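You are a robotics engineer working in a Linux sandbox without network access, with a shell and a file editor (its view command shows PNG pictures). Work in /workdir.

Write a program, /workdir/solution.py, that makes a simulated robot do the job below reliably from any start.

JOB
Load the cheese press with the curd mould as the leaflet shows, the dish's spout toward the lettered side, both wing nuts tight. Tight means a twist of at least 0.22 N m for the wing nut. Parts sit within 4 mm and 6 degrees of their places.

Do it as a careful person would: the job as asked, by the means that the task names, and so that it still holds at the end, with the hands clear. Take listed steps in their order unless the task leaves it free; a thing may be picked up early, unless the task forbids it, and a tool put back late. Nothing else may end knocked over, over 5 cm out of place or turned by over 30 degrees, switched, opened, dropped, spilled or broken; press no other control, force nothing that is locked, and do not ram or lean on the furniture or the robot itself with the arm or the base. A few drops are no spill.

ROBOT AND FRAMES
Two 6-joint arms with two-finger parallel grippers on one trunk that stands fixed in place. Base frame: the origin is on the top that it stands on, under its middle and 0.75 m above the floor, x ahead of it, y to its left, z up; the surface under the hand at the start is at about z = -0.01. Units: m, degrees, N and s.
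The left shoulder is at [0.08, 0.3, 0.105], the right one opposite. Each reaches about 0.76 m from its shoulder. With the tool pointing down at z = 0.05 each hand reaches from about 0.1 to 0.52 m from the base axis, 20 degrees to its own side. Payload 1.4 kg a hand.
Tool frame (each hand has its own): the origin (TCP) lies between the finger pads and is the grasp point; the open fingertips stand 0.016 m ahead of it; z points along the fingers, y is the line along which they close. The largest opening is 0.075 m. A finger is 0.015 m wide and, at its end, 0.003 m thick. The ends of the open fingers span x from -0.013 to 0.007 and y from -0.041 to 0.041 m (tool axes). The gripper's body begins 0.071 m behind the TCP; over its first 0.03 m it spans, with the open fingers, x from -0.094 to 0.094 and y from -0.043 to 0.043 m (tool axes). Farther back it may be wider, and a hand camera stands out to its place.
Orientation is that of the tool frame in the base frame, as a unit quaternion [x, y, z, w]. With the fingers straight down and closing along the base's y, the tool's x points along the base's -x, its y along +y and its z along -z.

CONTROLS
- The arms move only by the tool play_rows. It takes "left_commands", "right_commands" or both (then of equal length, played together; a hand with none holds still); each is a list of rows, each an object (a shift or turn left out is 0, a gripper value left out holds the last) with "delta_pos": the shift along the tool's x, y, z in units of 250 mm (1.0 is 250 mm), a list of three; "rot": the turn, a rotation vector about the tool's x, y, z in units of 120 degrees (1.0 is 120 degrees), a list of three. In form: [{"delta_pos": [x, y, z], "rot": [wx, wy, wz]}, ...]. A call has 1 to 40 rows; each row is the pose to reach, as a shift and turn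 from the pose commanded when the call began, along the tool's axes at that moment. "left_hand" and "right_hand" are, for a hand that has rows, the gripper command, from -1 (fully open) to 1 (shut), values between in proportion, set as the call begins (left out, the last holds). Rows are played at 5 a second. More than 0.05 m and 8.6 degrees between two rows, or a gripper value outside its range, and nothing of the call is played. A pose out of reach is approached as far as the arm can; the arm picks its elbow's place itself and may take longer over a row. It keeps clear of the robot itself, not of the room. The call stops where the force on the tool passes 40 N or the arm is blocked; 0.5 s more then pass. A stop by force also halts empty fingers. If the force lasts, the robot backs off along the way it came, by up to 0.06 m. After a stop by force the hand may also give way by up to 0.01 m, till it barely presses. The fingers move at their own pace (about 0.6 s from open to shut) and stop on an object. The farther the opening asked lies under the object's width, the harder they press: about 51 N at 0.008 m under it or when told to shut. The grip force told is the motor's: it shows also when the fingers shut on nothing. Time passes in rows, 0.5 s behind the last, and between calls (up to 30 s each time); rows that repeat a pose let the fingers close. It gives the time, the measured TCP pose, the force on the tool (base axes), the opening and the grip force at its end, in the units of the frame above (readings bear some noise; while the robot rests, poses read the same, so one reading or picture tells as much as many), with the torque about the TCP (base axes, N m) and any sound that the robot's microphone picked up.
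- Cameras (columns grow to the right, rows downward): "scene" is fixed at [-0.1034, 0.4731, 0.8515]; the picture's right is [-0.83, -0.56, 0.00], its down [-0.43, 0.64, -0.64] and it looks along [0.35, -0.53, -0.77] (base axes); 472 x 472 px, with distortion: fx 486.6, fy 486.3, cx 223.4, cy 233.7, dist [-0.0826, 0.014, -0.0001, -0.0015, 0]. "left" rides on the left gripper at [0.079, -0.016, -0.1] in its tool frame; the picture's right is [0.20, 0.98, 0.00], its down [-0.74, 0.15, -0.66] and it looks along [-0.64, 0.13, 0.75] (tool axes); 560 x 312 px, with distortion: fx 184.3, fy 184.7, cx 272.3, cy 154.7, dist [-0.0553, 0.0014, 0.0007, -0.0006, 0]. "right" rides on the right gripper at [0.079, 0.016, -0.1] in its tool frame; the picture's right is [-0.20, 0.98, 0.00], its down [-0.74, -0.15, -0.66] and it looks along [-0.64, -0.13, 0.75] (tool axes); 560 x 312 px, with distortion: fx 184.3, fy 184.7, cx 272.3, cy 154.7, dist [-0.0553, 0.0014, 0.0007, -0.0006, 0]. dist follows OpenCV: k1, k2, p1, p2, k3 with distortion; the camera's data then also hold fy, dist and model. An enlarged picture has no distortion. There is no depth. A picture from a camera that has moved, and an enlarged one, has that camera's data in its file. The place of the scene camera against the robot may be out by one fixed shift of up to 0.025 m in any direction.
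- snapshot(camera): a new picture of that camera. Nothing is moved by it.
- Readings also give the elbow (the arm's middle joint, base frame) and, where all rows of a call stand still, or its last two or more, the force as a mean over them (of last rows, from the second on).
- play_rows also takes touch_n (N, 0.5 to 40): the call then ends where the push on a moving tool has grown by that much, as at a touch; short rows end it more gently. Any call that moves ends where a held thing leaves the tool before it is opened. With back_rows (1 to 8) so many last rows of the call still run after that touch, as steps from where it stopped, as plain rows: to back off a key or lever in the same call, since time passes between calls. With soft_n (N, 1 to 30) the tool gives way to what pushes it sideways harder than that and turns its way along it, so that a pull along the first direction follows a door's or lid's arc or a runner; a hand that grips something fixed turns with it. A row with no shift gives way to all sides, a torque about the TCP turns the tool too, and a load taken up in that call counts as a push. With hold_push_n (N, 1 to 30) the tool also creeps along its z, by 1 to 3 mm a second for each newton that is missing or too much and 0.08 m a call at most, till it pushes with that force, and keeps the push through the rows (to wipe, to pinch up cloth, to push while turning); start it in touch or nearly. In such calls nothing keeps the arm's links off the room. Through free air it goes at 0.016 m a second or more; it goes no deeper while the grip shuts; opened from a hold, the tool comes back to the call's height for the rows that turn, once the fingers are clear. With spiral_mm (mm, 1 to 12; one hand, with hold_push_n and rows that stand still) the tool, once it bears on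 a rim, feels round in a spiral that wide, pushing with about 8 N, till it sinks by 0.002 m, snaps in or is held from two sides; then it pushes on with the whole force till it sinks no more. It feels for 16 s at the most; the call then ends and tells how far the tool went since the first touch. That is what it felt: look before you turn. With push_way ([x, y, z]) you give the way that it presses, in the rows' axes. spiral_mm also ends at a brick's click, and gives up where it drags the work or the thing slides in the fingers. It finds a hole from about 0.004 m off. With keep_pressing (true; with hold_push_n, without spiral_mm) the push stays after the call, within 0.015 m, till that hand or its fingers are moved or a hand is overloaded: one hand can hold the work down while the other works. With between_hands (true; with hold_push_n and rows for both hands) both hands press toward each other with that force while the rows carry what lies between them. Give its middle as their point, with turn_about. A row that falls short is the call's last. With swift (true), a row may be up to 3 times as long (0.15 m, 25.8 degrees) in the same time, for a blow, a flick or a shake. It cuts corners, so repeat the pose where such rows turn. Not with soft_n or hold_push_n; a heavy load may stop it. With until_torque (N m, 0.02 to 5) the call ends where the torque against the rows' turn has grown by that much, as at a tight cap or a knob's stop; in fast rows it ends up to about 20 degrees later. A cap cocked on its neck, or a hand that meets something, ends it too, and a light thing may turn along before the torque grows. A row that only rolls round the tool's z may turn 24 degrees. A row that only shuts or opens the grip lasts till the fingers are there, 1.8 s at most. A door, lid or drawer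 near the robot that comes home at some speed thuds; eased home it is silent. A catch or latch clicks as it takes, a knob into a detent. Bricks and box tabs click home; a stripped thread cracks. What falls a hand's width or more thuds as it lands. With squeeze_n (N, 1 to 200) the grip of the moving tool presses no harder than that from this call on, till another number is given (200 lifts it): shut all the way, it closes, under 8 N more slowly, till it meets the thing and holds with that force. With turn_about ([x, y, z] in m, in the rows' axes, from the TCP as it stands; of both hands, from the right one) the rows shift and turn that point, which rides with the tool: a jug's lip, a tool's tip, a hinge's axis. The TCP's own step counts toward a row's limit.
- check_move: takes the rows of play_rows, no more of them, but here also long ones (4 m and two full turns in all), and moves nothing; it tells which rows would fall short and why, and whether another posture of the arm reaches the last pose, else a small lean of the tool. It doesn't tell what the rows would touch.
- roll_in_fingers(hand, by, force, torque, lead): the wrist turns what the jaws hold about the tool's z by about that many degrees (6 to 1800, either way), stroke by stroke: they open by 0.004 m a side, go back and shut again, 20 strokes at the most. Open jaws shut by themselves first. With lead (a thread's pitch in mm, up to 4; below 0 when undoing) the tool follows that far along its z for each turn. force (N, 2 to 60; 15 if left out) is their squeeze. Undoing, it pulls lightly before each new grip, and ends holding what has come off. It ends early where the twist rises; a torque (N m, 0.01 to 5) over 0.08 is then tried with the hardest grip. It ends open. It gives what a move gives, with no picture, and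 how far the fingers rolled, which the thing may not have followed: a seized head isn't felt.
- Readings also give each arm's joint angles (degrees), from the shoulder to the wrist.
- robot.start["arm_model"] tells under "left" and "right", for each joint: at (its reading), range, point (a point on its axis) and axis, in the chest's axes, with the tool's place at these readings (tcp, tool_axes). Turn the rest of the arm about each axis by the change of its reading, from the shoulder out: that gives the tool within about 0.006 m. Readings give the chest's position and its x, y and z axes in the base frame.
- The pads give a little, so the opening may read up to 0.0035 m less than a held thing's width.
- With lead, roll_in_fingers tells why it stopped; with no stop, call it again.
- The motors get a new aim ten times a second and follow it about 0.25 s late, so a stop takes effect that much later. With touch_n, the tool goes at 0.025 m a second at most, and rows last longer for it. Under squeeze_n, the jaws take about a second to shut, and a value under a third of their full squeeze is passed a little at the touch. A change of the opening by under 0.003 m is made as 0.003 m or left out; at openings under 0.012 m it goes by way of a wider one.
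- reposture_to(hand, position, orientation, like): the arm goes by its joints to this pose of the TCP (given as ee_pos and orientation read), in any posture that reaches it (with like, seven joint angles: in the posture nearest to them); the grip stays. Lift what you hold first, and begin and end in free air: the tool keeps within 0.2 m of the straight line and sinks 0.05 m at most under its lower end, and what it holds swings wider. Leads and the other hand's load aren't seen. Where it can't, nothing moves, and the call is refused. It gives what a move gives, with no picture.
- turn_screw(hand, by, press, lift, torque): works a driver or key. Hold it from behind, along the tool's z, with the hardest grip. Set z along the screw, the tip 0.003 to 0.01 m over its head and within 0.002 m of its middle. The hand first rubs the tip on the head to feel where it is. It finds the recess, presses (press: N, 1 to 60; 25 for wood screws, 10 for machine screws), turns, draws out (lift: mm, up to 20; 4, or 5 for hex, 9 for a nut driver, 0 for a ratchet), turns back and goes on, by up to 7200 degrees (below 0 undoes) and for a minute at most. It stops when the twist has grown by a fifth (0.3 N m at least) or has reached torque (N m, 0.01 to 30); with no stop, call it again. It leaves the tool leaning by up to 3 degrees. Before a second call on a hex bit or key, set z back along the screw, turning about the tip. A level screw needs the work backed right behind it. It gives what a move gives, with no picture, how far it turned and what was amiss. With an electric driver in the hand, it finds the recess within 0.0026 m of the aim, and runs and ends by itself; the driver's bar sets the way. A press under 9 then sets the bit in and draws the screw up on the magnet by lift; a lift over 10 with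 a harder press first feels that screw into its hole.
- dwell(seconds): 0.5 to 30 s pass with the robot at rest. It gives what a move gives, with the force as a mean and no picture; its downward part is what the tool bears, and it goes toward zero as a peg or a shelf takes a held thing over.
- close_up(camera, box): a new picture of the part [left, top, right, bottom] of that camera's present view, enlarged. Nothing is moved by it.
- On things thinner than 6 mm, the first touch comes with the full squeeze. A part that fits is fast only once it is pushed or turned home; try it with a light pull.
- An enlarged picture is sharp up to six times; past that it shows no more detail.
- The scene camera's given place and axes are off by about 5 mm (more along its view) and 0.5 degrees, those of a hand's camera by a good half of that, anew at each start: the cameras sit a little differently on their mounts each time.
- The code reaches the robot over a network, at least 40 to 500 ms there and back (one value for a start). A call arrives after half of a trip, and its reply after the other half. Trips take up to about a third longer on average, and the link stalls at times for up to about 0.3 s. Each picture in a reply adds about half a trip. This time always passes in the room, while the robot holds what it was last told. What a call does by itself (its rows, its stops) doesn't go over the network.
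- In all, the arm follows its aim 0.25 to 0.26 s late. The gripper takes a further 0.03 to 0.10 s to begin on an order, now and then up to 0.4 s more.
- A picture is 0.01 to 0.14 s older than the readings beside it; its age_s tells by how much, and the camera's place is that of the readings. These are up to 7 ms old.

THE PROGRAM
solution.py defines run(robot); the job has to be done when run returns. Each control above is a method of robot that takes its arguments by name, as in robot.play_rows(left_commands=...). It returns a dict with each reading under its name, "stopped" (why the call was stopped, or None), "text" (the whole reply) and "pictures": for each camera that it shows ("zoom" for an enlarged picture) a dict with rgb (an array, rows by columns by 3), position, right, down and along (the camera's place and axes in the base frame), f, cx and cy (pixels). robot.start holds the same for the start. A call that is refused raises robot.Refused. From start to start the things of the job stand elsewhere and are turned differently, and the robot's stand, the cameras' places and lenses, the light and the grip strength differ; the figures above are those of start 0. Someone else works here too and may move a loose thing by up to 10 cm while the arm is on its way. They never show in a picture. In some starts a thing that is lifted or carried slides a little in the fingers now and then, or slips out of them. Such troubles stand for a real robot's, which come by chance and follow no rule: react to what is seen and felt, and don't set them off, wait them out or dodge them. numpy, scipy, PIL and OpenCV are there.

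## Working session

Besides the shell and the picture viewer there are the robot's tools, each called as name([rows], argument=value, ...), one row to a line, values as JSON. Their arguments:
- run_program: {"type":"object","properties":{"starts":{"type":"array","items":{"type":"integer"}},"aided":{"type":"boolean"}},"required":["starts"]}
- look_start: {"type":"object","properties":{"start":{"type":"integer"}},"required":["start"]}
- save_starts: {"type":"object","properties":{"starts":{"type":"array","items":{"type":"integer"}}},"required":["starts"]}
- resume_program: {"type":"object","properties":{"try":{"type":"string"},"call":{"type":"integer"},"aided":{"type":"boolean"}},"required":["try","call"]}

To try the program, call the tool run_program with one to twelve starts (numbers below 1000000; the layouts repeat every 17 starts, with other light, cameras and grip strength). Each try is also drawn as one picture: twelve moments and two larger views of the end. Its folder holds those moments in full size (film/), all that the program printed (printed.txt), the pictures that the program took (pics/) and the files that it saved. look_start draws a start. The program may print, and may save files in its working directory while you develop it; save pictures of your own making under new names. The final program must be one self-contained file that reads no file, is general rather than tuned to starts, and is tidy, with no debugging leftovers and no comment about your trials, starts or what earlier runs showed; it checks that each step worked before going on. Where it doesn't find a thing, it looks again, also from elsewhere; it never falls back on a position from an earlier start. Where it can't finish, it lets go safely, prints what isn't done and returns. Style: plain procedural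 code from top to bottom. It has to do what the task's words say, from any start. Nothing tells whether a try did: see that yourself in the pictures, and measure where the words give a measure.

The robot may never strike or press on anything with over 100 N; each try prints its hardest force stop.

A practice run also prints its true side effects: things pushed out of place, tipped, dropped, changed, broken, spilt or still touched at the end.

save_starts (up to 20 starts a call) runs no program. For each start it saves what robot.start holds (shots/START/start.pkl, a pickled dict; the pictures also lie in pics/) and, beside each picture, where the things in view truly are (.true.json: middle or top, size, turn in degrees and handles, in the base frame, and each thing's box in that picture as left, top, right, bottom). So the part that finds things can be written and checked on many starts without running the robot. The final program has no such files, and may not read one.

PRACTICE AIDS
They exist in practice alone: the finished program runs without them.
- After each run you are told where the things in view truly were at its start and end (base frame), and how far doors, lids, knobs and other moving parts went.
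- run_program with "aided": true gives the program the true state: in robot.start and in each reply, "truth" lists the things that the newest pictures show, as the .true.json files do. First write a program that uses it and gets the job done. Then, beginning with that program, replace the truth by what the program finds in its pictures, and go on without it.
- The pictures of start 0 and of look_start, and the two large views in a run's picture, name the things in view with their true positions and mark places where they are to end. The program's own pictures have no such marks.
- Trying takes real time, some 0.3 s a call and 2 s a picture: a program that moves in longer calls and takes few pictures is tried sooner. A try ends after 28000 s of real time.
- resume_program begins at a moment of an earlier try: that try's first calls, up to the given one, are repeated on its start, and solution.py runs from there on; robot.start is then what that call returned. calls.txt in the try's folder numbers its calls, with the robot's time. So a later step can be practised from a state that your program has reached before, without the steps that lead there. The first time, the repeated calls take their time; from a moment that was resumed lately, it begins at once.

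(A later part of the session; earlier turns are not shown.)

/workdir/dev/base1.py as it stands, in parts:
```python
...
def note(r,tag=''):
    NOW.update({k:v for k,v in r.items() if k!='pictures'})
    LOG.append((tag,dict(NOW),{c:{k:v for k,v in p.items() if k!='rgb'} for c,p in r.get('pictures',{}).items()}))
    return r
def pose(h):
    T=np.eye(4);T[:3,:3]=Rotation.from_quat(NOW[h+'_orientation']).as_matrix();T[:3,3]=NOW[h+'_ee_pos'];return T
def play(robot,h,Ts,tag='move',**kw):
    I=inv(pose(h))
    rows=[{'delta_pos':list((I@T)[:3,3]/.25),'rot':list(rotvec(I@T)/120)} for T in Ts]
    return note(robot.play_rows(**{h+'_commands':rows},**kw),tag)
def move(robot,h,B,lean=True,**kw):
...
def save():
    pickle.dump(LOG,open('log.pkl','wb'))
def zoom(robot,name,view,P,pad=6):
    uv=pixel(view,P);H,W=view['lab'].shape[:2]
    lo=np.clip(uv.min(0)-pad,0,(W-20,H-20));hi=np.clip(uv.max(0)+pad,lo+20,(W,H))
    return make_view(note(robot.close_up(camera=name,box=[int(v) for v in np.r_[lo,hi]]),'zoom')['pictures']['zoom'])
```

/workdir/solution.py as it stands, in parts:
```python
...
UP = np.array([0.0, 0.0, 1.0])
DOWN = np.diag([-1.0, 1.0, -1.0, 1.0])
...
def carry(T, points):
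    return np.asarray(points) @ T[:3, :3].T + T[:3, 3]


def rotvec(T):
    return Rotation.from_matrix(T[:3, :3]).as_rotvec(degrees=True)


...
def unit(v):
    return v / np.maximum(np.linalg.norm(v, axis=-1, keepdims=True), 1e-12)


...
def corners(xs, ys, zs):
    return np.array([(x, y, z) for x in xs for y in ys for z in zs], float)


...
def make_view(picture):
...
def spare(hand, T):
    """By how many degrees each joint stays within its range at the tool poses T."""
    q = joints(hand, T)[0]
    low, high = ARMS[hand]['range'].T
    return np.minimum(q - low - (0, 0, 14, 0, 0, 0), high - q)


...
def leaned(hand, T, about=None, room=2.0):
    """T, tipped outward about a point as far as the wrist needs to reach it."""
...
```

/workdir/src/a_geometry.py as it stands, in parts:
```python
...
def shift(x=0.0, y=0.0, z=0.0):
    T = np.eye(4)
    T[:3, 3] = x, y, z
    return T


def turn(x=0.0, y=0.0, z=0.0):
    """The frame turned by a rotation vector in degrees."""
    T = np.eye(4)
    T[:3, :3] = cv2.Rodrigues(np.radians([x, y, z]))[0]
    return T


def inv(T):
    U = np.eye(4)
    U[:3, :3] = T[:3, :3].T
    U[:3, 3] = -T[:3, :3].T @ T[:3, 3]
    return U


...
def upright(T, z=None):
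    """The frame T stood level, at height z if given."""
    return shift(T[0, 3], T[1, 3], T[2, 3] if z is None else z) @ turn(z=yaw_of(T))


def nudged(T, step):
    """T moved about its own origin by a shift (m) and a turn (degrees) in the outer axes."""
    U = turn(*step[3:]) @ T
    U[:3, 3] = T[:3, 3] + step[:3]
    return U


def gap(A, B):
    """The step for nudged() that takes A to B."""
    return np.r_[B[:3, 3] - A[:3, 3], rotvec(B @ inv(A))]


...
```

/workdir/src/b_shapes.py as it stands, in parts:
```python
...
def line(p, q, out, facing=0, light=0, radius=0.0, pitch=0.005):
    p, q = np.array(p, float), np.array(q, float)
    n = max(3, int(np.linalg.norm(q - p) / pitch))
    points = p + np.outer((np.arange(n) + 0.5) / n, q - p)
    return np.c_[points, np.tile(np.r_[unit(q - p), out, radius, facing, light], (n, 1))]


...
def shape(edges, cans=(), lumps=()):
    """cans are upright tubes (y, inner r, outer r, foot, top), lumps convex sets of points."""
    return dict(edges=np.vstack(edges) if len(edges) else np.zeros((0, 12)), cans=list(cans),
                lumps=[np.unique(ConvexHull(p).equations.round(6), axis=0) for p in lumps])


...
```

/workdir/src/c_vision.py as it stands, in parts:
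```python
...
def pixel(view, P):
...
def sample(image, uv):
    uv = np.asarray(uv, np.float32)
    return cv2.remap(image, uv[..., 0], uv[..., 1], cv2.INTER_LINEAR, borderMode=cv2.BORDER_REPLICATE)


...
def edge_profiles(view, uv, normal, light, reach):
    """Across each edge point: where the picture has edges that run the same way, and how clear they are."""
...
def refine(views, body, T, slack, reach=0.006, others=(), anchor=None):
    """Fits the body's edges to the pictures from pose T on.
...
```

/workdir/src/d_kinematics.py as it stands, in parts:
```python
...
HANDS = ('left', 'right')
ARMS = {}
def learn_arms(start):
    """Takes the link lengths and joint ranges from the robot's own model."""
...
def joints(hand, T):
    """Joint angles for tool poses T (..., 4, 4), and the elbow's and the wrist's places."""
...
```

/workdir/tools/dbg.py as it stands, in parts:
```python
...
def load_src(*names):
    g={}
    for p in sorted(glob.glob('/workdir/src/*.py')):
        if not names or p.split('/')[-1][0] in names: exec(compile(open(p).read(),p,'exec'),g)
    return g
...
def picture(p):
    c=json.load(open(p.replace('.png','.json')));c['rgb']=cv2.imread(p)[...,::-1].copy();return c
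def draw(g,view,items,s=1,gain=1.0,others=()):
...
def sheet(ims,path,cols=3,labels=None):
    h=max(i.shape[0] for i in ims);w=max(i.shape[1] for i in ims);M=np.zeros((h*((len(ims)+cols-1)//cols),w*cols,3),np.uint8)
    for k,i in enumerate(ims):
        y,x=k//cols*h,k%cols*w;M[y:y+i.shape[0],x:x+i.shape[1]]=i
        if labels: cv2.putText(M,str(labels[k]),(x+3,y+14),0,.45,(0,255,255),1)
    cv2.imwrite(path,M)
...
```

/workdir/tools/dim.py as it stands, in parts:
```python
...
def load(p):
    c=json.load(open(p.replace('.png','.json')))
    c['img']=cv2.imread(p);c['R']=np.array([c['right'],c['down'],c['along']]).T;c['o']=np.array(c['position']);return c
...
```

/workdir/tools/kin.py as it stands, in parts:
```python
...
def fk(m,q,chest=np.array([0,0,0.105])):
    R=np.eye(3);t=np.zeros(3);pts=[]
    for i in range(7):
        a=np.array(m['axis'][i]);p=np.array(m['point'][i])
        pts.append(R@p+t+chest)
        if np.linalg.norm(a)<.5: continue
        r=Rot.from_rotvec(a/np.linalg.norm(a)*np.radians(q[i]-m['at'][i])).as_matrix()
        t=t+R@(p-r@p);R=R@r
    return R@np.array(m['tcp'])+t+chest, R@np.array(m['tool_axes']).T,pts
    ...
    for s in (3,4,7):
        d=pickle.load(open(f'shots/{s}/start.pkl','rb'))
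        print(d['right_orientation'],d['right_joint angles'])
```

```bash
cd /workdir; cat > /tmp/g2.py <<'E'
import sys;sys.path.insert(0,'tools')
from dbg import *
from scipy.optimize import least_squares
g=load_src();globals().update(g)
out=pickle.load(open('/tmp/err.pkl','rb'))
learn_arms(pickle.load(open('shots/11/start.pkl','rb')))
def fk(h,q):
    a=ARMS[h];s=a['side']
    T=shift(*a['foot'],0)@turn(z=-s*q[0])@shift(a['shoulder'][0],0,a['shoulder'][1])@turn(y=q[1])@shift(z=a['upper'])@turn(y=q[2]+a['crank'])@shift(z=a['fore'])@turn(y=q[3]-a['crank'])@shift(z=a['link'])@turn(x=-s*(q[4]-90))@turn(z=-s*q[5])@shift(*-a['wrist'])
    return T
for s,(B,rows,_) in out.items():
  for h in HANDS:
    R=[r for r in rows if r['h']==h and r['share']>.5]
    if not R: continue
    for r in R:
        r['qq']=joints(h,r['tool'])[0];r['mount']=inv(r['tool'])@r['cam']
    assert np.abs(fk(h,R[0]['qq'])-R[0]['tool']).max()<1e-6
    def res(x,full=False):
        E=[]
        Bx=nudged(upright(B),np.r_[x[0:3]*1e-3,0,0,x[3]])
        for r in R:
            q=r['qq'].copy();_,el,wr=joints(h,r['tool']);f=ARMS[h]['foot']
            rad=lambda p:np.linalg.norm(p[:2]-f)
            q+=x[4:10];q[1]+=x[16]*(rad(wr)-.25)*10
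            cam=fk(h,q)@nudged(r['mount'],np.r_[x[10:13]*1e-3,x[13:16]])
            true=Bx@inv(r['seen'])@r['cam']
            c=inv(r['mount'])
            E.append(gap(cam@c,true@c)*[1e3,1e3,1e3,4,4,4])
        E=np.array(E)
        if full: return E/[1,1,1,4,4,4]
        return np.r_[E.ravel(),x[0:3]/15,x[3],x[4:10]/3,x[10:13]/3,x[13:16]/.3,x[16]/2]
    S=least_squares(res,np.zeros(17),loss='soft_l1');E=res(S.x,True)
    print(s,h,'base',S.x[:4].round(1),'dq',S.x[4:10].round(2),'mount',S.x[10:16].round(2),'sag',S.x[16].round(2),'\n   rms',E.std(0).round(2),'max',np.abs(E).max(0).round(2))
ims=[];lab=[]
for f,r in out[11][2][1:]+out[12][2][1:]+out[4][2][1:]:
    ims.append(cv2.resize(np.clip(cv2.imread(f)*1.5,0,255).astype(np.uint8),(330,330)));lab.append(f[9:])
sheet(ims[:20],'/tmp/a.png',5,lab)
E
python3 /tmp/g2.py
```

```text
11 left base [-19.1   0.7   6.7   0.3] dq [ 0.03 -0.07  1.96  4.26  0.52  1.67] mount [ 2.38 -1.08 -3.85 -0.29 -0.12  0.  ] sag 0.26 
   rms [0.73 1.36 1.43 0.54 0.3  0.2 ] max [1.74 4.12 3.15 1.39 0.72 0.42]
11 right base [-12.4  -2.7   8.   -0.1] dq [-0.37 -0.15  1.18  3.5  -0.65 -2.86] mount [ 1.46  0.36 -0.53 -0.05 -0.09 -0.03] sag 0.14 
   rms [0.97 0.67 1.34 0.27 0.21 0.21] max [1.93 1.63 3.73 0.44 0.57 0.39]
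4 right base [ 15.9 -10.7   3.8   0.2] dq [ 0.35  0.23  0.6  -1.66  1.32 -0.45] mount [-2.08 -2.57  0.99 -0.76 -0.3   0.03] sag 0.13 
   rms [0.88 0.95 1.67 0.46 0.32 0.27] max [2.6  2.13 4.02 0.82 0.63 0.43]
12 left base [-8.7 -5.5 -2.7  0.2] dq [-0.46  0.65 -0.14  2.04 -1.22 -0.12] mount [ 1.01 -2.67 -0.7  -0.22 -0.32  0.04] sag 0.14 
   rms [0.76 1.27 1.44 0.6  0.19 0.21] max [1.82 4.08 3.54 1.35 0.47 0.41]
12 right base [ 5.  -8.5  1.5  0.3] dq [ 0.11 -0.55 -0.73 -0.38  0.6   1.33] mount [ 3.98  2.5  -1.72  0.39 -0.17 -0.02] sag 0.24 
   rms [1.28 0.66 2.09 0.35 0.27 0.25] max [3.04 1.4  7.99 1.09 0.67 0.61]
```

View /tmp/a.png

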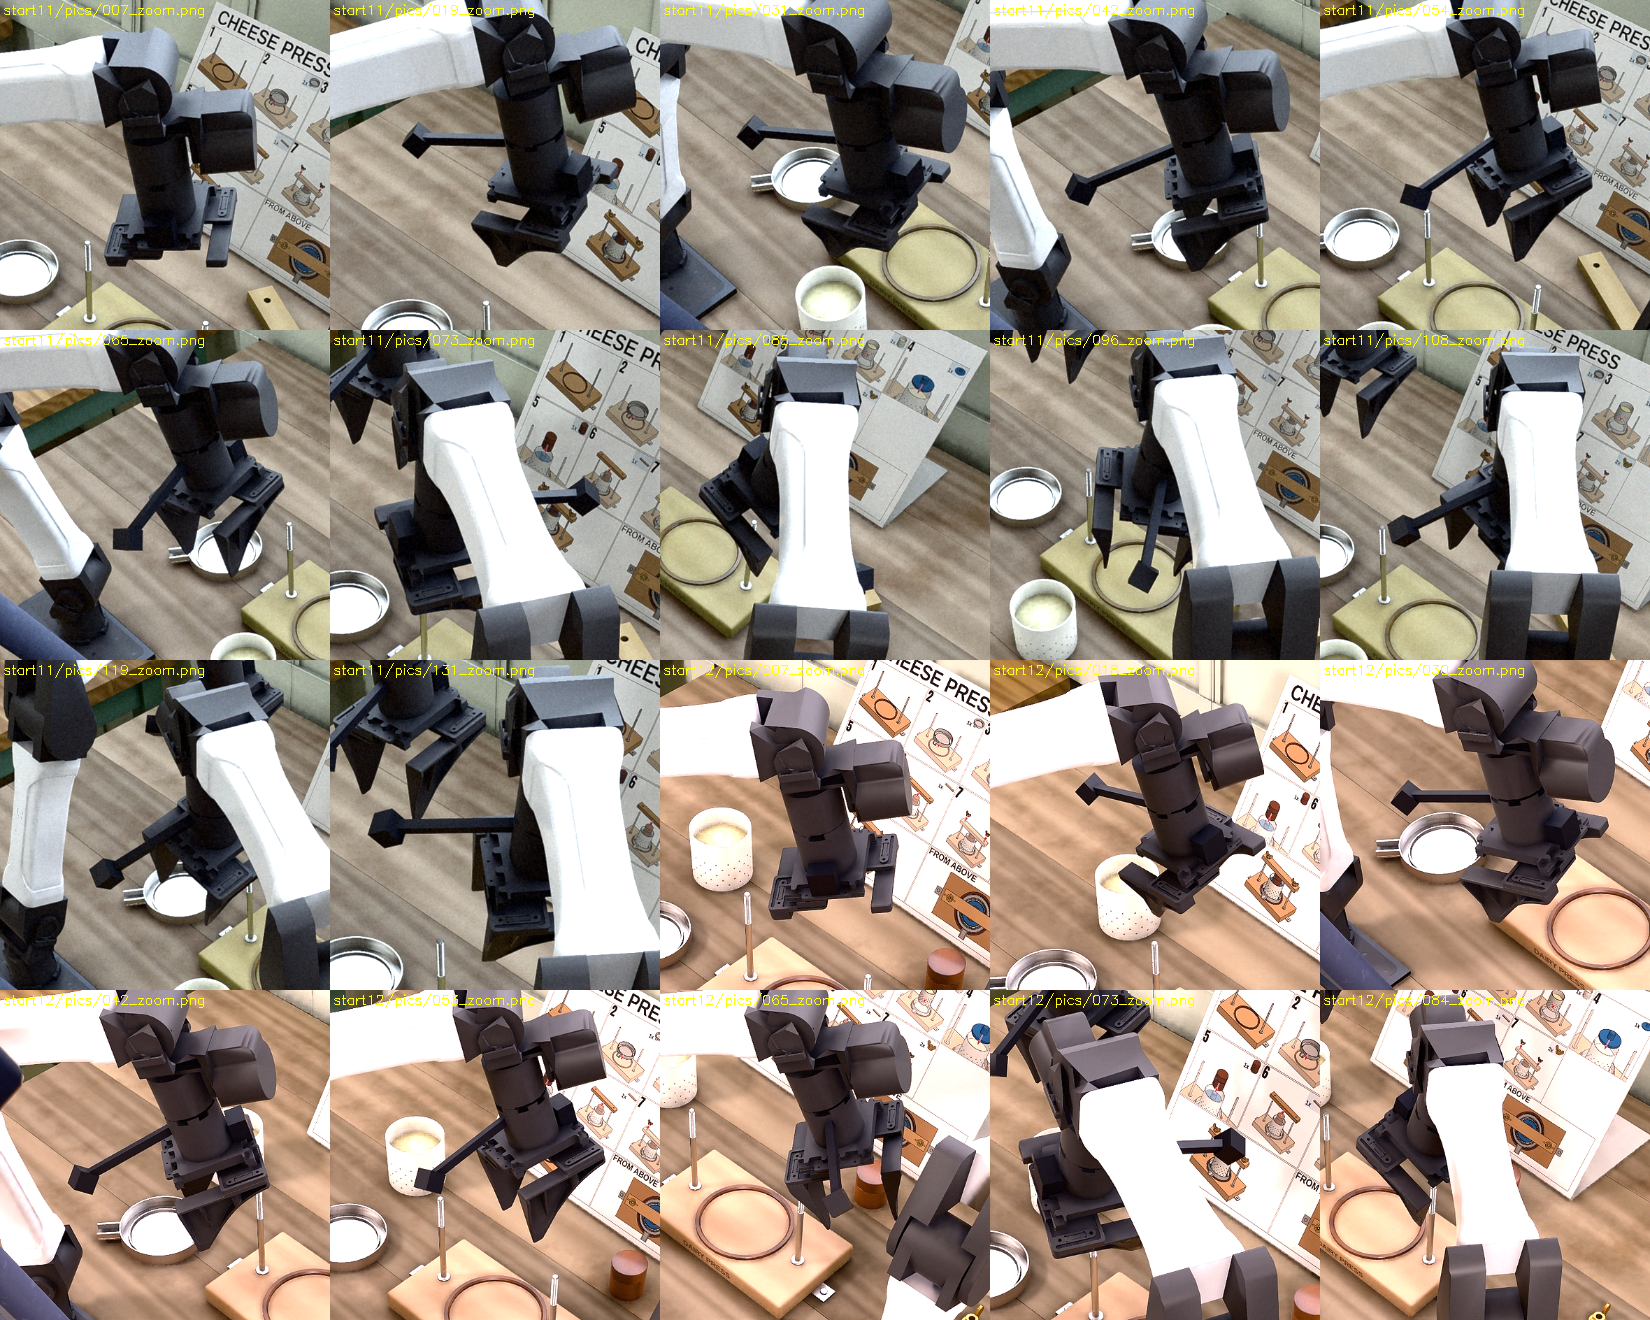

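```bash
cd /workdir
cat > dev/e4.py <<'E'
def run(robot):
    note(robot.start);learn_arms(robot.start)
    sc=make_view(robot.start['pictures']['scene']);eye=sc['T'][:3,3]
    h='left';p=np.array([.33,.33,.26]);d=unit(p-eye)
    home=pose(h);move(robot,h,leaned(h,shift(z=0.1)@home))
    for ax in (1,0):
        c=[]
        for sg in (1,-1):
          for a in range(0,360,5):
            e=unit(np.cross(d,UP));z=turn(*(d*a))[:3,:3]@e
            T=shift(*p);T[:3,2]=z;T[:3,ax]=sg*d;T[:3,1-ax]=np.cross(z,T[:3,0]) if ax==0 else np.cross(T[:3,1],z)
            if z[2]<-.2: c.append((min(spare(h,T).min(),10)-z[2],T))
        T=max(c,key=lambda x:x[0])[1]
        move(robot,h,T);move(robot,h,T);move(robot,h,T);print(gap(T,pose(h)))
        for o in (-1,1):
            play(robot,h,[pose(h)]*4,left_hand=o)
            zoom(robot,'scene',sc,carry(pose(h),corners((-.11,.11),(-.09,.09),(.02,-.2))))
            zoom(robot,'scene',sc,carry(pose(h),corners((-.05,.02),(-.04,.04),(.02,-.06))))
            note(robot.close_up(camera=h,box=[140,90,440,260]),'zoom')
        move(robot,h,leaned(h,shift(z=0.1)@home),left_hand=-1)
    save()
E
cat src/[a-d]_*.py dev/base1.py dev/e4.py > solution.py
```

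```text
(no output)
```

run_program(starts=[13])

```text
start 13: the program ran to its end; ended at 29 s after 27 calls; force stops 0; side effects: none; picture: runs/006_start13/film.png
truly, at the start (base frame, m): whey dish middle [0.331, 0.332, 0.003], turned -107.0 degrees; curd mould middle [0.161, 0.111, 0.033], turned -86.0 degrees; follower plate middle [0.465, 0.102, 0.007], turned 107.0 degrees; pressure block middle [0.43, -0.315, 0.018], turned -12.0 degrees; press bar middle [0.421, -0.119, 0.002], turned 95.0 degrees; wing nut middle [0.064, -0.147, 0.005], turned -165.0 degrees; wing nut middle [0.321, -0.222, 0.005], turned 47.0 degrees; cheese press leaflet middle [0.659, 0.11, 0.126], turned -89.0 degrees
truly, at the end (base frame, m): whey dish middle [0.331, 0.332, 0.003], turned -107.0 degrees; curd mould middle [0.161, 0.111, 0.033], turned -86.0 degrees; follower plate middle [0.465, 0.102, 0.007], turned 107.0 degrees; pressure block middle [0.43, -0.315, 0.018], turned -12.0 degrees; press bar middle [0.421, -0.119, 0.002], turned 95.0 degrees; wing nut middle [0.064, -0.147, 0.005], turned -165.0 degrees; wing nut middle [0.321, -0.222, 0.005], turned 47.0 degrees; cheese press leaflet middle [0.659, 0.11, 0.126], turned -89.0 degrees
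[-0.002  -0.0004  0.0004 -0.2667  0.1053 -0.0385]
[-0.0003 -0.0001  0.0005 -0.5304 -0.0503  0.1163]
```

```bash
cd /workdir; cat > /tmp/g.py <<'E'
import sys;sys.path.insert(0,'tools')
from dbg import *
g=load_src();globals().update(g)
def P(r,h):
    T=np.eye(4);T[:3,:3]=Rotation.from_quat(r[h+'_orientation']).as_matrix();T[:3,3]=r[h+'_ee_pos'];return T
D='runs/006_start13/';L=pickle.load(open(D+'log.pkl','rb'))
files=sorted(glob.glob(D+'pics/*_zoom.png'));Z=[r for t,r,p in L if t=='zoom']
ims=[]
for k,ax in ((0,0),(3,0),(6,1),(9,1)):
    v=make_view(picture(files[k]));T=P(Z[k],'left');res=.0005
    U,V=np.meshgrid(np.arange(-.125,.115,res),np.arange(-.2,.04,res));Q=np.zeros(U.shape+(3,));Q[...,ax]=U;Q[...,2]=V
    im=(np.clip(sample(v['rgb'],pixel(v,carry(T,Q))),0,1)**.55*255).astype(np.uint8)[...,::-1].copy()
    for j in range(-20,20):
        col=(0,0,255) if j%5==0 else (0,255,0)
        x=int(round((j*.01+.125)/res));y=int(round((j*.01+.2)/res))
        if 0<=x<im.shape[1]: im[::5,x]=col
        if 0<=y<im.shape[0]: im[y,::5]=col
    ims.append(cv2.resize(im,None,fx=1.3,fy=1.3))
sheet(ims,'/tmp/a.png',2)
sheet([(cv2.imread(files[k])/255.)**.6*255 for k in (2,5)],'/tmp/b.png',2)
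E
python3 /tmp/g.py
```

```text
(no output)
```

View /tmp/a.png

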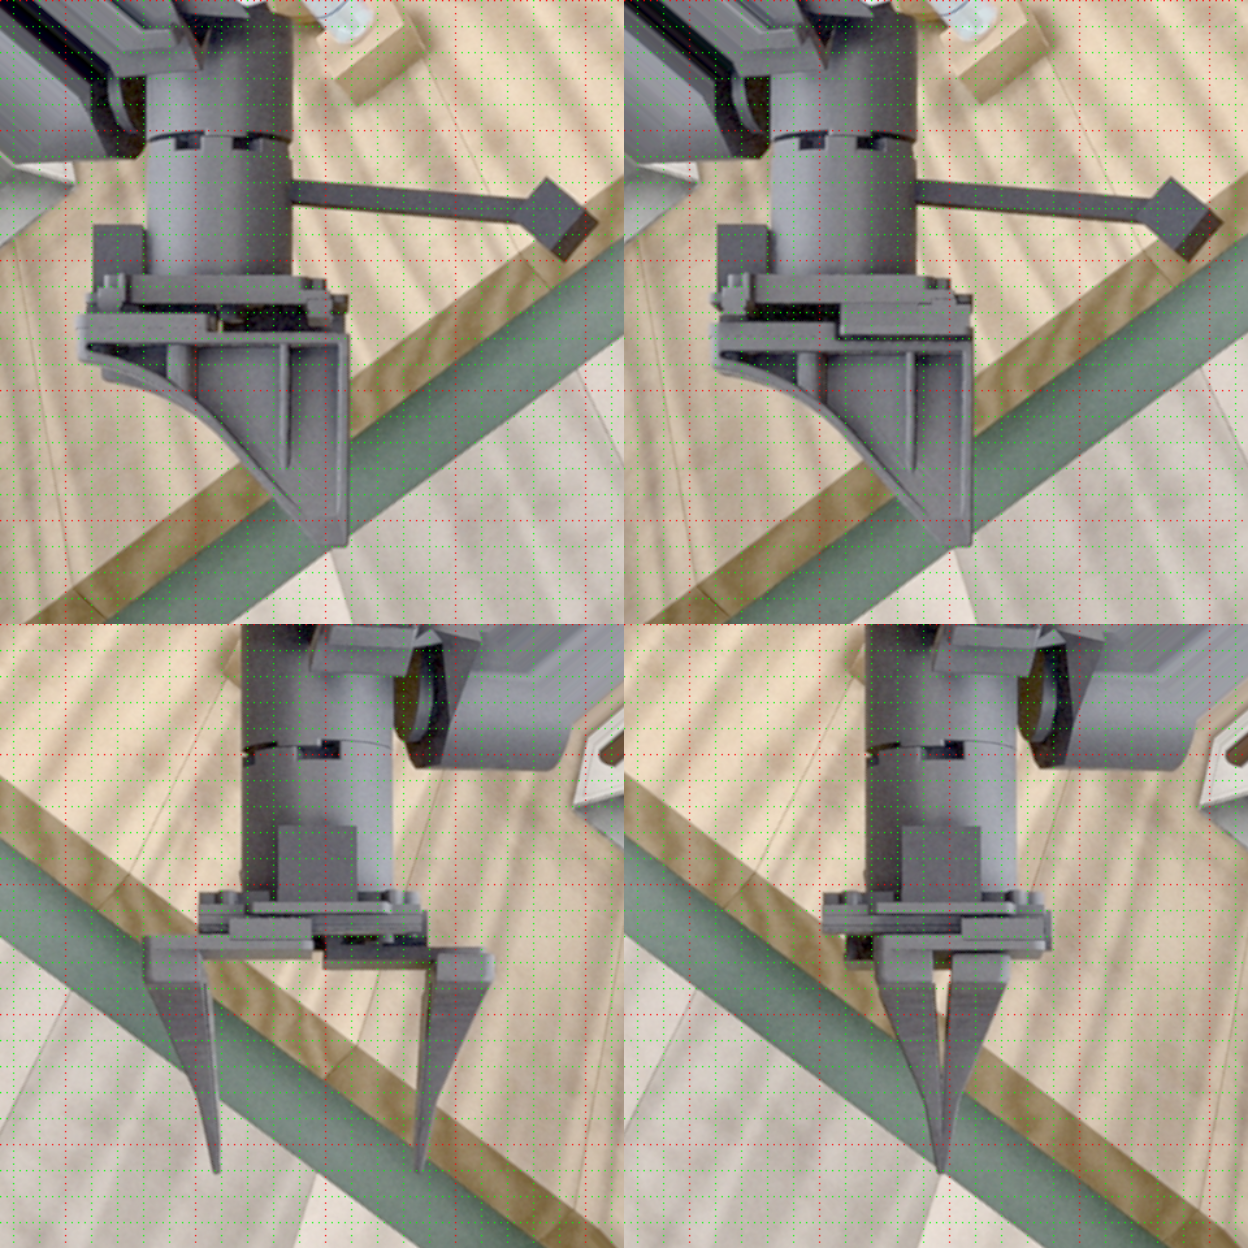

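View /tmp/b.png

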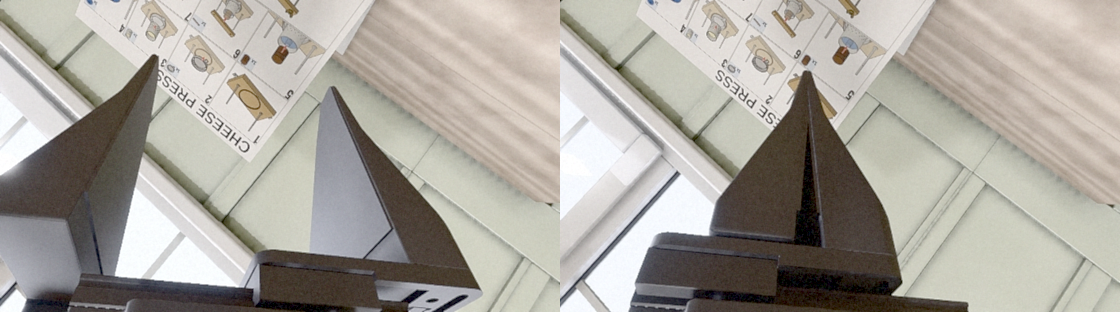

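```bash
cd /workdir; cat > /tmp/g.py <<'E'
import sys;sys.path.insert(0,'tools')
from dbg import *
from scipy.optimize import least_squares
g=load_src();globals().update(g)
def P(r,h):
    T=np.eye(4);T[:3,:3]=Rotation.from_quat(r[h+'_orientation']).as_matrix();T[:3,3]=r[h+'_ee_pos'];return T
V=[]
for s in range(17):
    d=pickle.load(open(f'shots/{s}/start.pkl','rb'))
    for h in HANDS:
        v=make_view(d['pictures'][h]);v['T']=inv(P(d,h))@v['T'];V.append((s,h,v,d[h+'_opening']))
for h in HANDS:
    M=np.array([v['T'] for s,hh,v,o in V if hh==h]);print(h,M.mean(0),M.std(0).max())
print([ (v['f'][0],*v['centre']) for s,h,v,o in V[:8]])
Z=[0.014,-0.003,-0.02,-0.038,-0.054]
def model(x,o):
    E=[]
    for s in (1,-1):
        A=[(0.007,s*(o/2+y),z) for y,z in zip(x[:5],Z)]
        B=[(xx,s*(o/2+y),z) for xx,y,z in zip(x[5:8],(0,0.001,0.002),(0.014,-0.005,-0.025))]
        E+=[line(p,q,(0,s,0),light=1,pitch=.002) for p,q in zip(A,A[1:])]+[line(p,q,(0,-s,0),light=1,pitch=.002) for p,q in zip(B,B[1:])]
        E+=[line((x[8],s*(o/2),0.016),(x[8],s*(o/2+.003),0.016),(0,0,1),light=1)]
    return shape(E)
x=np.array([.0035,.007,.011,.018,.025,-.002,-.019,-.036,.007])
Ts=[np.eye(4)]*len(V)
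for it in range(5):
    R=[refine([v],model(x,o),T,np.r_[.003,.003,.003,.3,.3,.3],.008 if it==0 else .004,anchor=np.eye(4)) for (s,h,v,o),T in zip(V,Ts)]
    Ts=[r[0] for r in R];G=np.array([gap(np.eye(4),T) for T in Ts])
    print(it,'share',np.mean([r[1] for r in R]).round(2),np.min([r[1] for r in R]).round(2),'mean',G[0::2].mean(0),G[1::2].mean(0),'sd',G.std(0))
    obs=[]
    for (s,h,v,o),T in zip(V,Ts):
        e=model(x,o)['edges'];Pp=carry(T,e[:,:3]);uv=pixel(v,Pp);n=unit((pixel(v,Pp+1e-4*e[:,3:6])-uv)[:,::-1]*(1,-1));n*=np.sign(((pixel(v,Pp+1e-4*e[:,6:9])-uv)*n).sum(1))[:,None]
        w,c=edge_profiles(v,uv,n,e[:,11],4);k=(c*np.exp(-w**2/18)).argmax(1);i=np.arange(len(k));obs.append((uv+n*w[i,k][:,None],n,c[i,k],len(e)))
    if it==4: break
    import copy
    def pts(x,o,ref):
        return model_fixed(x,o)
    counts=None
    def f(y):
        out=[];e0=model(x,.0751)['edges']
        # linear blend keeps the point count fixed
        e=e0[:,:3]+Jm@(y-x)
        for (s,h,v,o),T,(q,n,c,_) in zip(V,Ts,obs):
            U=nudged(T,-G.mean(0)) if False else T
            out.append(((pixel(v,carry(U,e))-q)*n).sum(1)*c)
        return np.concatenate(out)
    Jm=np.stack([(model(x+1e-8*np.eye(9)[k],.0751)['edges'][:,:3]-model(x,.0751)['edges'][:,:3])/1e-8 for k in range(9)],-1)
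    x=least_squares(f,x,loss='cauchy',f_scale=.3,x_scale=1e-3).x;print(x)
print((G*[1e3,1e3,1e3,1,1,1]).round(1)[[22,23,9,24,25]])
sheet([draw(g,V[k][2],[(model(x,.0751),Ts[k])],3,1.5)[300:760,330:1330] for k in (0,23)],'/tmp/a.png',1)
E
python3 /tmp/g.py
```

```text
left [[ 0.2024 -0.739  -0.6426  0.0779]
 [ 0.9793  0.1527  0.1329 -0.0163]
 [-0.0001 -0.6562  0.7546 -0.0996]
 [ 0.      0.      0.      1.    ]] 0.0012007478504913456
right [[-0.2034 -0.7389 -0.6424  0.0786]
 [ 0.9791 -0.1538 -0.1331  0.0173]
 [-0.0005 -0.6561  0.7547 -0.1004]
 [ 0.      0.      0.      1.    ]] 0.0010554155177147262
[(np.float64(184.3), np.float64(272.3), np.float64(154.7)), (np.float64(184.3), np.float64(272.3), np.float64(154.7)), (np.float64(184.3), np.float64(272.3), np.float64(154.7)), (np.float64(184.3), np.float64(272.3), np.float64(154.7)), (np.float64(184.3), np.float64(272.3), np.float64(154.7)), (np.float64(184.3), np.float64(272.3), np.float64(154.7)), (np.float64(184.3), np.float64(272.3), np.float64(154.7)), (np.float64(184.3), np.float64(272.3), np.float64(154.7))]
0 share 0.76 0.65 mean [-0.0039 -0.0002  0.0049  0.1174 -0.196  -0.0362] [-0.0031  0.      0.0033  0.002  -0.1844 -0.0086] sd [0.0022 0.0017 0.0024 0.1349 0.0504 0.0542]
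[ 0.0036  0.0063  0.0108  0.0185  0.0249  0.0001 -0.0202 -0.0371  0.0055]
1 share 0.79 0.69 mean [-0.0036 -0.0003  0.0044  0.1501 -0.0628 -0.0428] [-0.0027  0.0001  0.0027 -0.0374 -0.0554  0.0153] sd [0.0022 0.0017 0.0025 0.1545 0.0579 0.0672]
[ 0.0035  0.0062  0.0107  0.0185  0.0249 -0.0002 -0.0208 -0.0376  0.0055]
2 share 0.8 0.69 mean [-0.0034 -0.0003  0.004   0.1476 -0.0241 -0.0415] [-0.0025  0.0001  0.0023 -0.0339 -0.0171  0.0158] sd [0.0022 0.0017 0.0025 0.1532 0.0587 0.0666]
[ 0.0034  0.0061  0.0107  0.0185  0.0249 -0.0007 -0.0213 -0.038   0.0055]
3 share 0.8 0.7 mean [-0.0032 -0.0003  0.0036  0.1372 -0.0107 -0.038 ] [-0.0024  0.0001  0.0019 -0.0227 -0.0051  0.0141] sd [0.0022 0.0017 0.0025 0.1472 0.0592 0.0651]
[ 0.0033  0.006   0.0107  0.0185  0.0249 -0.0013 -0.0217 -0.0384  0.0056]
4 share 0.8 0.7 mean [-0.0031 -0.0003  0.0033  0.1238 -0.0063 -0.033 ] [-0.0022  0.0001  0.0016 -0.0097 -0.0006  0.0109] sd [0.0022 0.0017 0.0025 0.1403 0.06   0.0631]
[[-3.2  0.   2.6  0.1 -0.  -0. ]
 [-3.3 -0.4 -0.1  0.   0.   0. ]
 [ 2.  -0.1 -1.7  0.2 -0.1 -0. ]
 [-2.4  1.4  2.5  0.2  0.1 -0.1]
 [-5.3 -2.2  4.2 -0.1  0.   0.1]]
```

View /tmp/a.png

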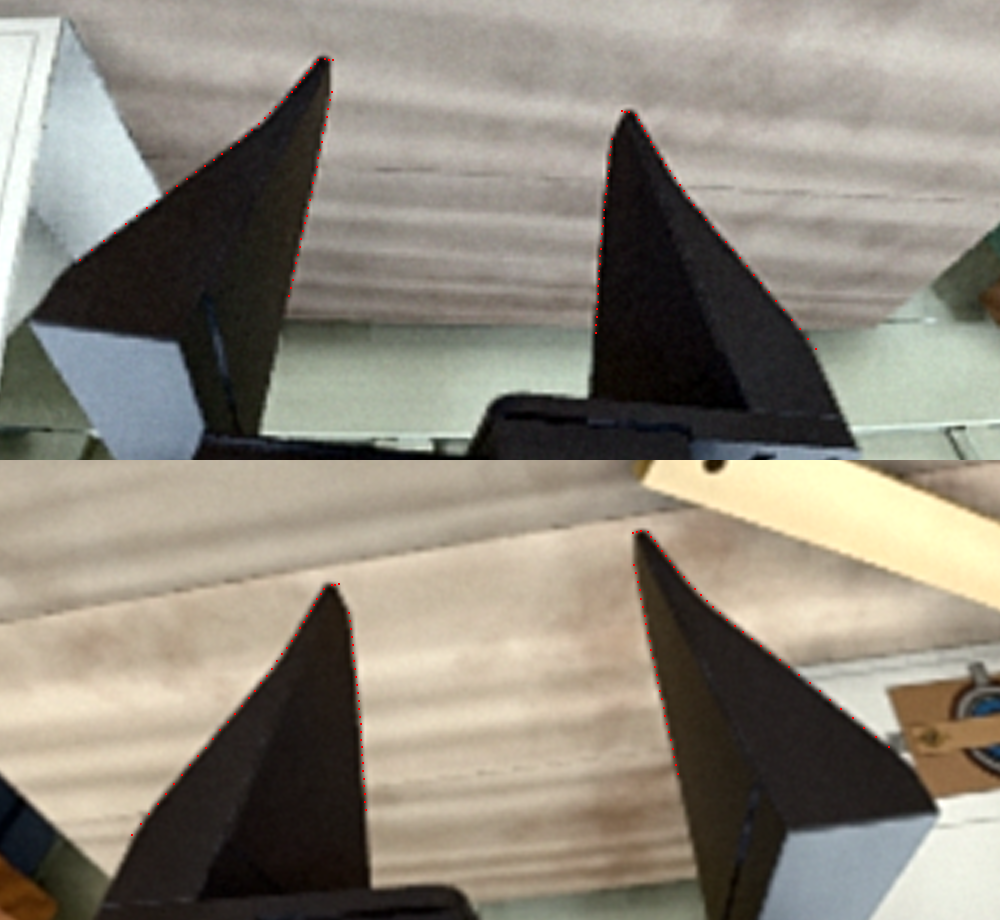

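```bash
cd /workdir; python3 - <<'E'
s=open('/tmp/g.py').read()
s=s.replace("zip(x[5:8],(0,0.001,0.002),(0.014,-0.005,-0.025))","zip(x[5:8],x[9:12],(0.014,-0.005,-0.025))").replace("-.036,.007])","-.036,.007,0,.001,.002])").replace("np.eye(9)","np.eye(12)").replace("range(9)","range(12)").replace("if False else T","").replace("range(5)","range(7)").replace("it==4","it==6")
s=s.replace("return np.concatenate(out)","return np.r_[np.concatenate(out),(y[5:8]-[-.002,-.021,-.038])*300]").replace("[(x[8],s*(o/2),0.016)","[(x[8],s*(o/2+x[9]),0.016)").replace("line((x[8],s*(o/2),0.016),(x[8],s*(o/2+.003),0.016)","line((x[8],s*(o/2+x[9]),0.016),(x[8],s*(o/2+x[0]),0.016)")
open('/tmp/g.py','w').write(s)
E
python3 /tmp/g.py | tail -12
```

```text
3 share 0.79 0.7 mean [-0.0003 -0.0007  0.0006 -0.0229 -0.0098 -0.0014] [ 0.0005  0.0005 -0.001   0.1489 -0.012  -0.0105] sd [0.0021 0.0018 0.0025 0.1502 0.0609 0.0532]
[ 0.0016  0.0042  0.0088  0.0165  0.0229 -0.0052 -0.0215 -0.0389  0.0046 -0.0003 -0.0001  0.001 ]
4 share 0.79 0.69 mean [-0.0004 -0.0007  0.0007  0.0158 -0.0153 -0.0007] [ 0.0005  0.0006 -0.001   0.1074 -0.0161 -0.0172] sd [0.0021 0.0018 0.0025 0.1315 0.0596 0.0548]
[ 0.0015  0.0042  0.0087  0.0165  0.0229 -0.0042 -0.0207 -0.0382  0.0046 -0.0005 -0.0003  0.0009]
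5 share 0.79 0.69 mean [-0.0003 -0.0008  0.0007  0.0412 -0.0154 -0.003 ] [ 0.0005  0.0006 -0.001   0.0796 -0.0147 -0.0164] sd [0.0021 0.0018 0.0025 0.1246 0.0594 0.0559]
[ 0.0015  0.0042  0.0087  0.0165  0.0229 -0.0035 -0.0202 -0.0379  0.0045 -0.0006 -0.0004  0.0008]
6 share 0.79 0.69 mean [-0.0003 -0.0008  0.0007  0.0575 -0.0131 -0.0071] [ 0.0005  0.0007 -0.001   0.0608 -0.0134 -0.0141] sd [0.0021 0.0018 0.0025 0.1235 0.0593 0.0558]
[[-0.5 -0.5  0.1  0.1 -0.  -0. ]
 [-0.5  0.1 -2.6  0.1  0.  -0. ]
 [ 4.6  0.4 -4.3  0.2 -0.1 -0. ]
 [ 0.3  0.9 -0.1  0.1  0.1 -0. ]
 [-2.5 -1.6  1.6 -0.   0.   0. ]]
```

```bash
cd /workdir
cat > dev/e5.py <<'E'
CMD={}
def send(robot,h,Ts,tag,**kw):
    I=inv(CMD[h])
    rows=[{'delta_pos':list((I@T)[:3,3]/.25),'rot':list(rotvec(I@T)/120)} for T in Ts]
    r=robot.play_rows(**{h+'_commands':rows},**kw);CMD[h]=Ts[-1];r['cmd']=Ts[-1]
    return note(r,tag)
def fk(h,q):
    a=ARMS[h];s=a['side']
    return shift(*a['foot'],0)@turn(z=-s*q[0])@shift(a['shoulder'][0],0,a['shoulder'][1])@turn(y=q[1])@shift(z=a['upper'])@turn(y=q[2]+a['crank'])@shift(z=a['fore'])@turn(y=q[3]-a['crank'])@shift(z=a['link'])@turn(x=-s*(q[4]-90))@turn(z=-s*q[5])@shift(*-a['wrist'])
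def run(robot):
    note(robot.start);learn_arms(robot.start)
    rng=np.random.default_rng(0)
    for h in HANDS:
        CMD[h]=pose(h)
        q0=joints(h,shift(.33,.3*ARMS[h]['side'],.2)@turn(y=-15)@DOWN)[0]
        A=CMD[h];g=gap(A,fk(h,q0));send(robot,h,[nudged(A,g*k/6) for k in range(1,7)],'go')
        if h=='left':
          for d in np.r_[np.arange(0,3.1,.25),np.arange(3,-3.1,-.25),np.arange(-3,0.1,.25)]:
            send(robot,h,[fk(h,q0+d*np.array([1,1,-1,1,1,1]))],'ramp')
          for k in range(4): note(robot.dwell(seconds=2),'dwell')
        for k in range(14):
            q=q0+rng.normal(0,1,6)*[6,4,4,2,6,12]
            A=CMD[h];g=gap(A,fk(h,q));Ts=[nudged(A,g*k/8) for k in range(1,9)]
            send(robot,h,Ts,'rand')
            if k%2:
                w=np.array([1.5,1.5,-1.5,2.5,2.5,2.5])
                send(robot,h,[fk(h,q+w*a) for a in (1,-.8,.65,-.5,.4,-.3,.2,-.1,0)],'dither')
    save()
E
cat src/[a-d]_*.py dev/base1.py dev/e5.py > solution.py
```

```text
(no output)
```

run_program(starts=[11,12], aided=true)

```text
start 11: the program ran to its end; ended at 160 s after 99 calls; force stops 0; side effects: none; picture: runs/007_start11/film.png
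truly, at the start (base frame, m): whey dish middle [0.296, 0.28, 0.0], turned -126.0 degrees; curd mould middle [0.151, 0.051, 0.03], turned 113.0 degrees; follower plate middle [0.13, -0.117, 0.004], turned -88.0 degrees; pressure block middle [0.332, -0.166, 0.015], turned 48.0 degrees; press bar middle [0.465, -0.113, -0.001], turned 62.0 degrees; wing nut middle [0.208, -0.378, 0.002], turned -30.0 degrees; wing nut middle [0.265, -0.231, 0.002], turned 80.0 degrees; cheese press leaflet middle [0.662, 0.064, 0.123], turned -92.0 degrees
truly, at the end (base frame, m): whey dish middle [0.296, 0.28, 0.0], turned -126.0 degrees; curd mould middle [0.151, 0.051, 0.03], turned 113.0 degrees; follower plate middle [0.13, -0.117, 0.004], turned -88.0 degrees; pressure block middle [0.332, -0.166, 0.015], turned 48.0 degrees; press bar middle [0.465, -0.113, -0.001], turned 62.0 degrees; wing nut middle [0.208, -0.378, 0.002], turned -30.0 degrees; wing nut middle [0.265, -0.231, 0.002], turned 80.0 degrees; cheese press leaflet middle [0.662, 0.064, 0.123], turned -92.0 degrees

start 12: the program ran to its end; ended at 150 s after 99 calls; force stops 0; side effects: none; picture: runs/007_start12/film.png
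truly, at the start (base frame, m): whey dish middle [0.257, 0.326, 0.005], turned -132.0 degrees; curd mould middle [0.432, 0.342, 0.035], turned -54.0 degrees; follower plate middle [0.221, -0.193, 0.009], turned 62.0 degrees; pressure block middle [0.469, -0.024, 0.02], turned -56.0 degrees; press bar middle [0.263, -0.34, 0.004], turned 14.0 degrees; wing nut middle [0.383, -0.253, 0.006], turned 179.0 degrees; cheese press leaflet middle [0.641, 0.103, 0.127], turned -94.0 degrees
truly, at the end (base frame, m): whey dish middle [0.257, 0.326, 0.005], turned -132.0 degrees; curd mould middle [0.445, 0.426, 0.035], turned -53.0 degrees; follower plate middle [0.221, -0.193, 0.009], turned 62.0 degrees; pressure block middle [0.469, -0.024, 0.02], turned -56.0 degrees; press bar middle [0.263, -0.34, 0.004], turned 14.0 degrees; wing nut middle [0.383, -0.253, 0.006], turned 179.0 degrees; cheese press leaflet middle [0.641, 0.103, 0.127], turned -94.0 degrees
```

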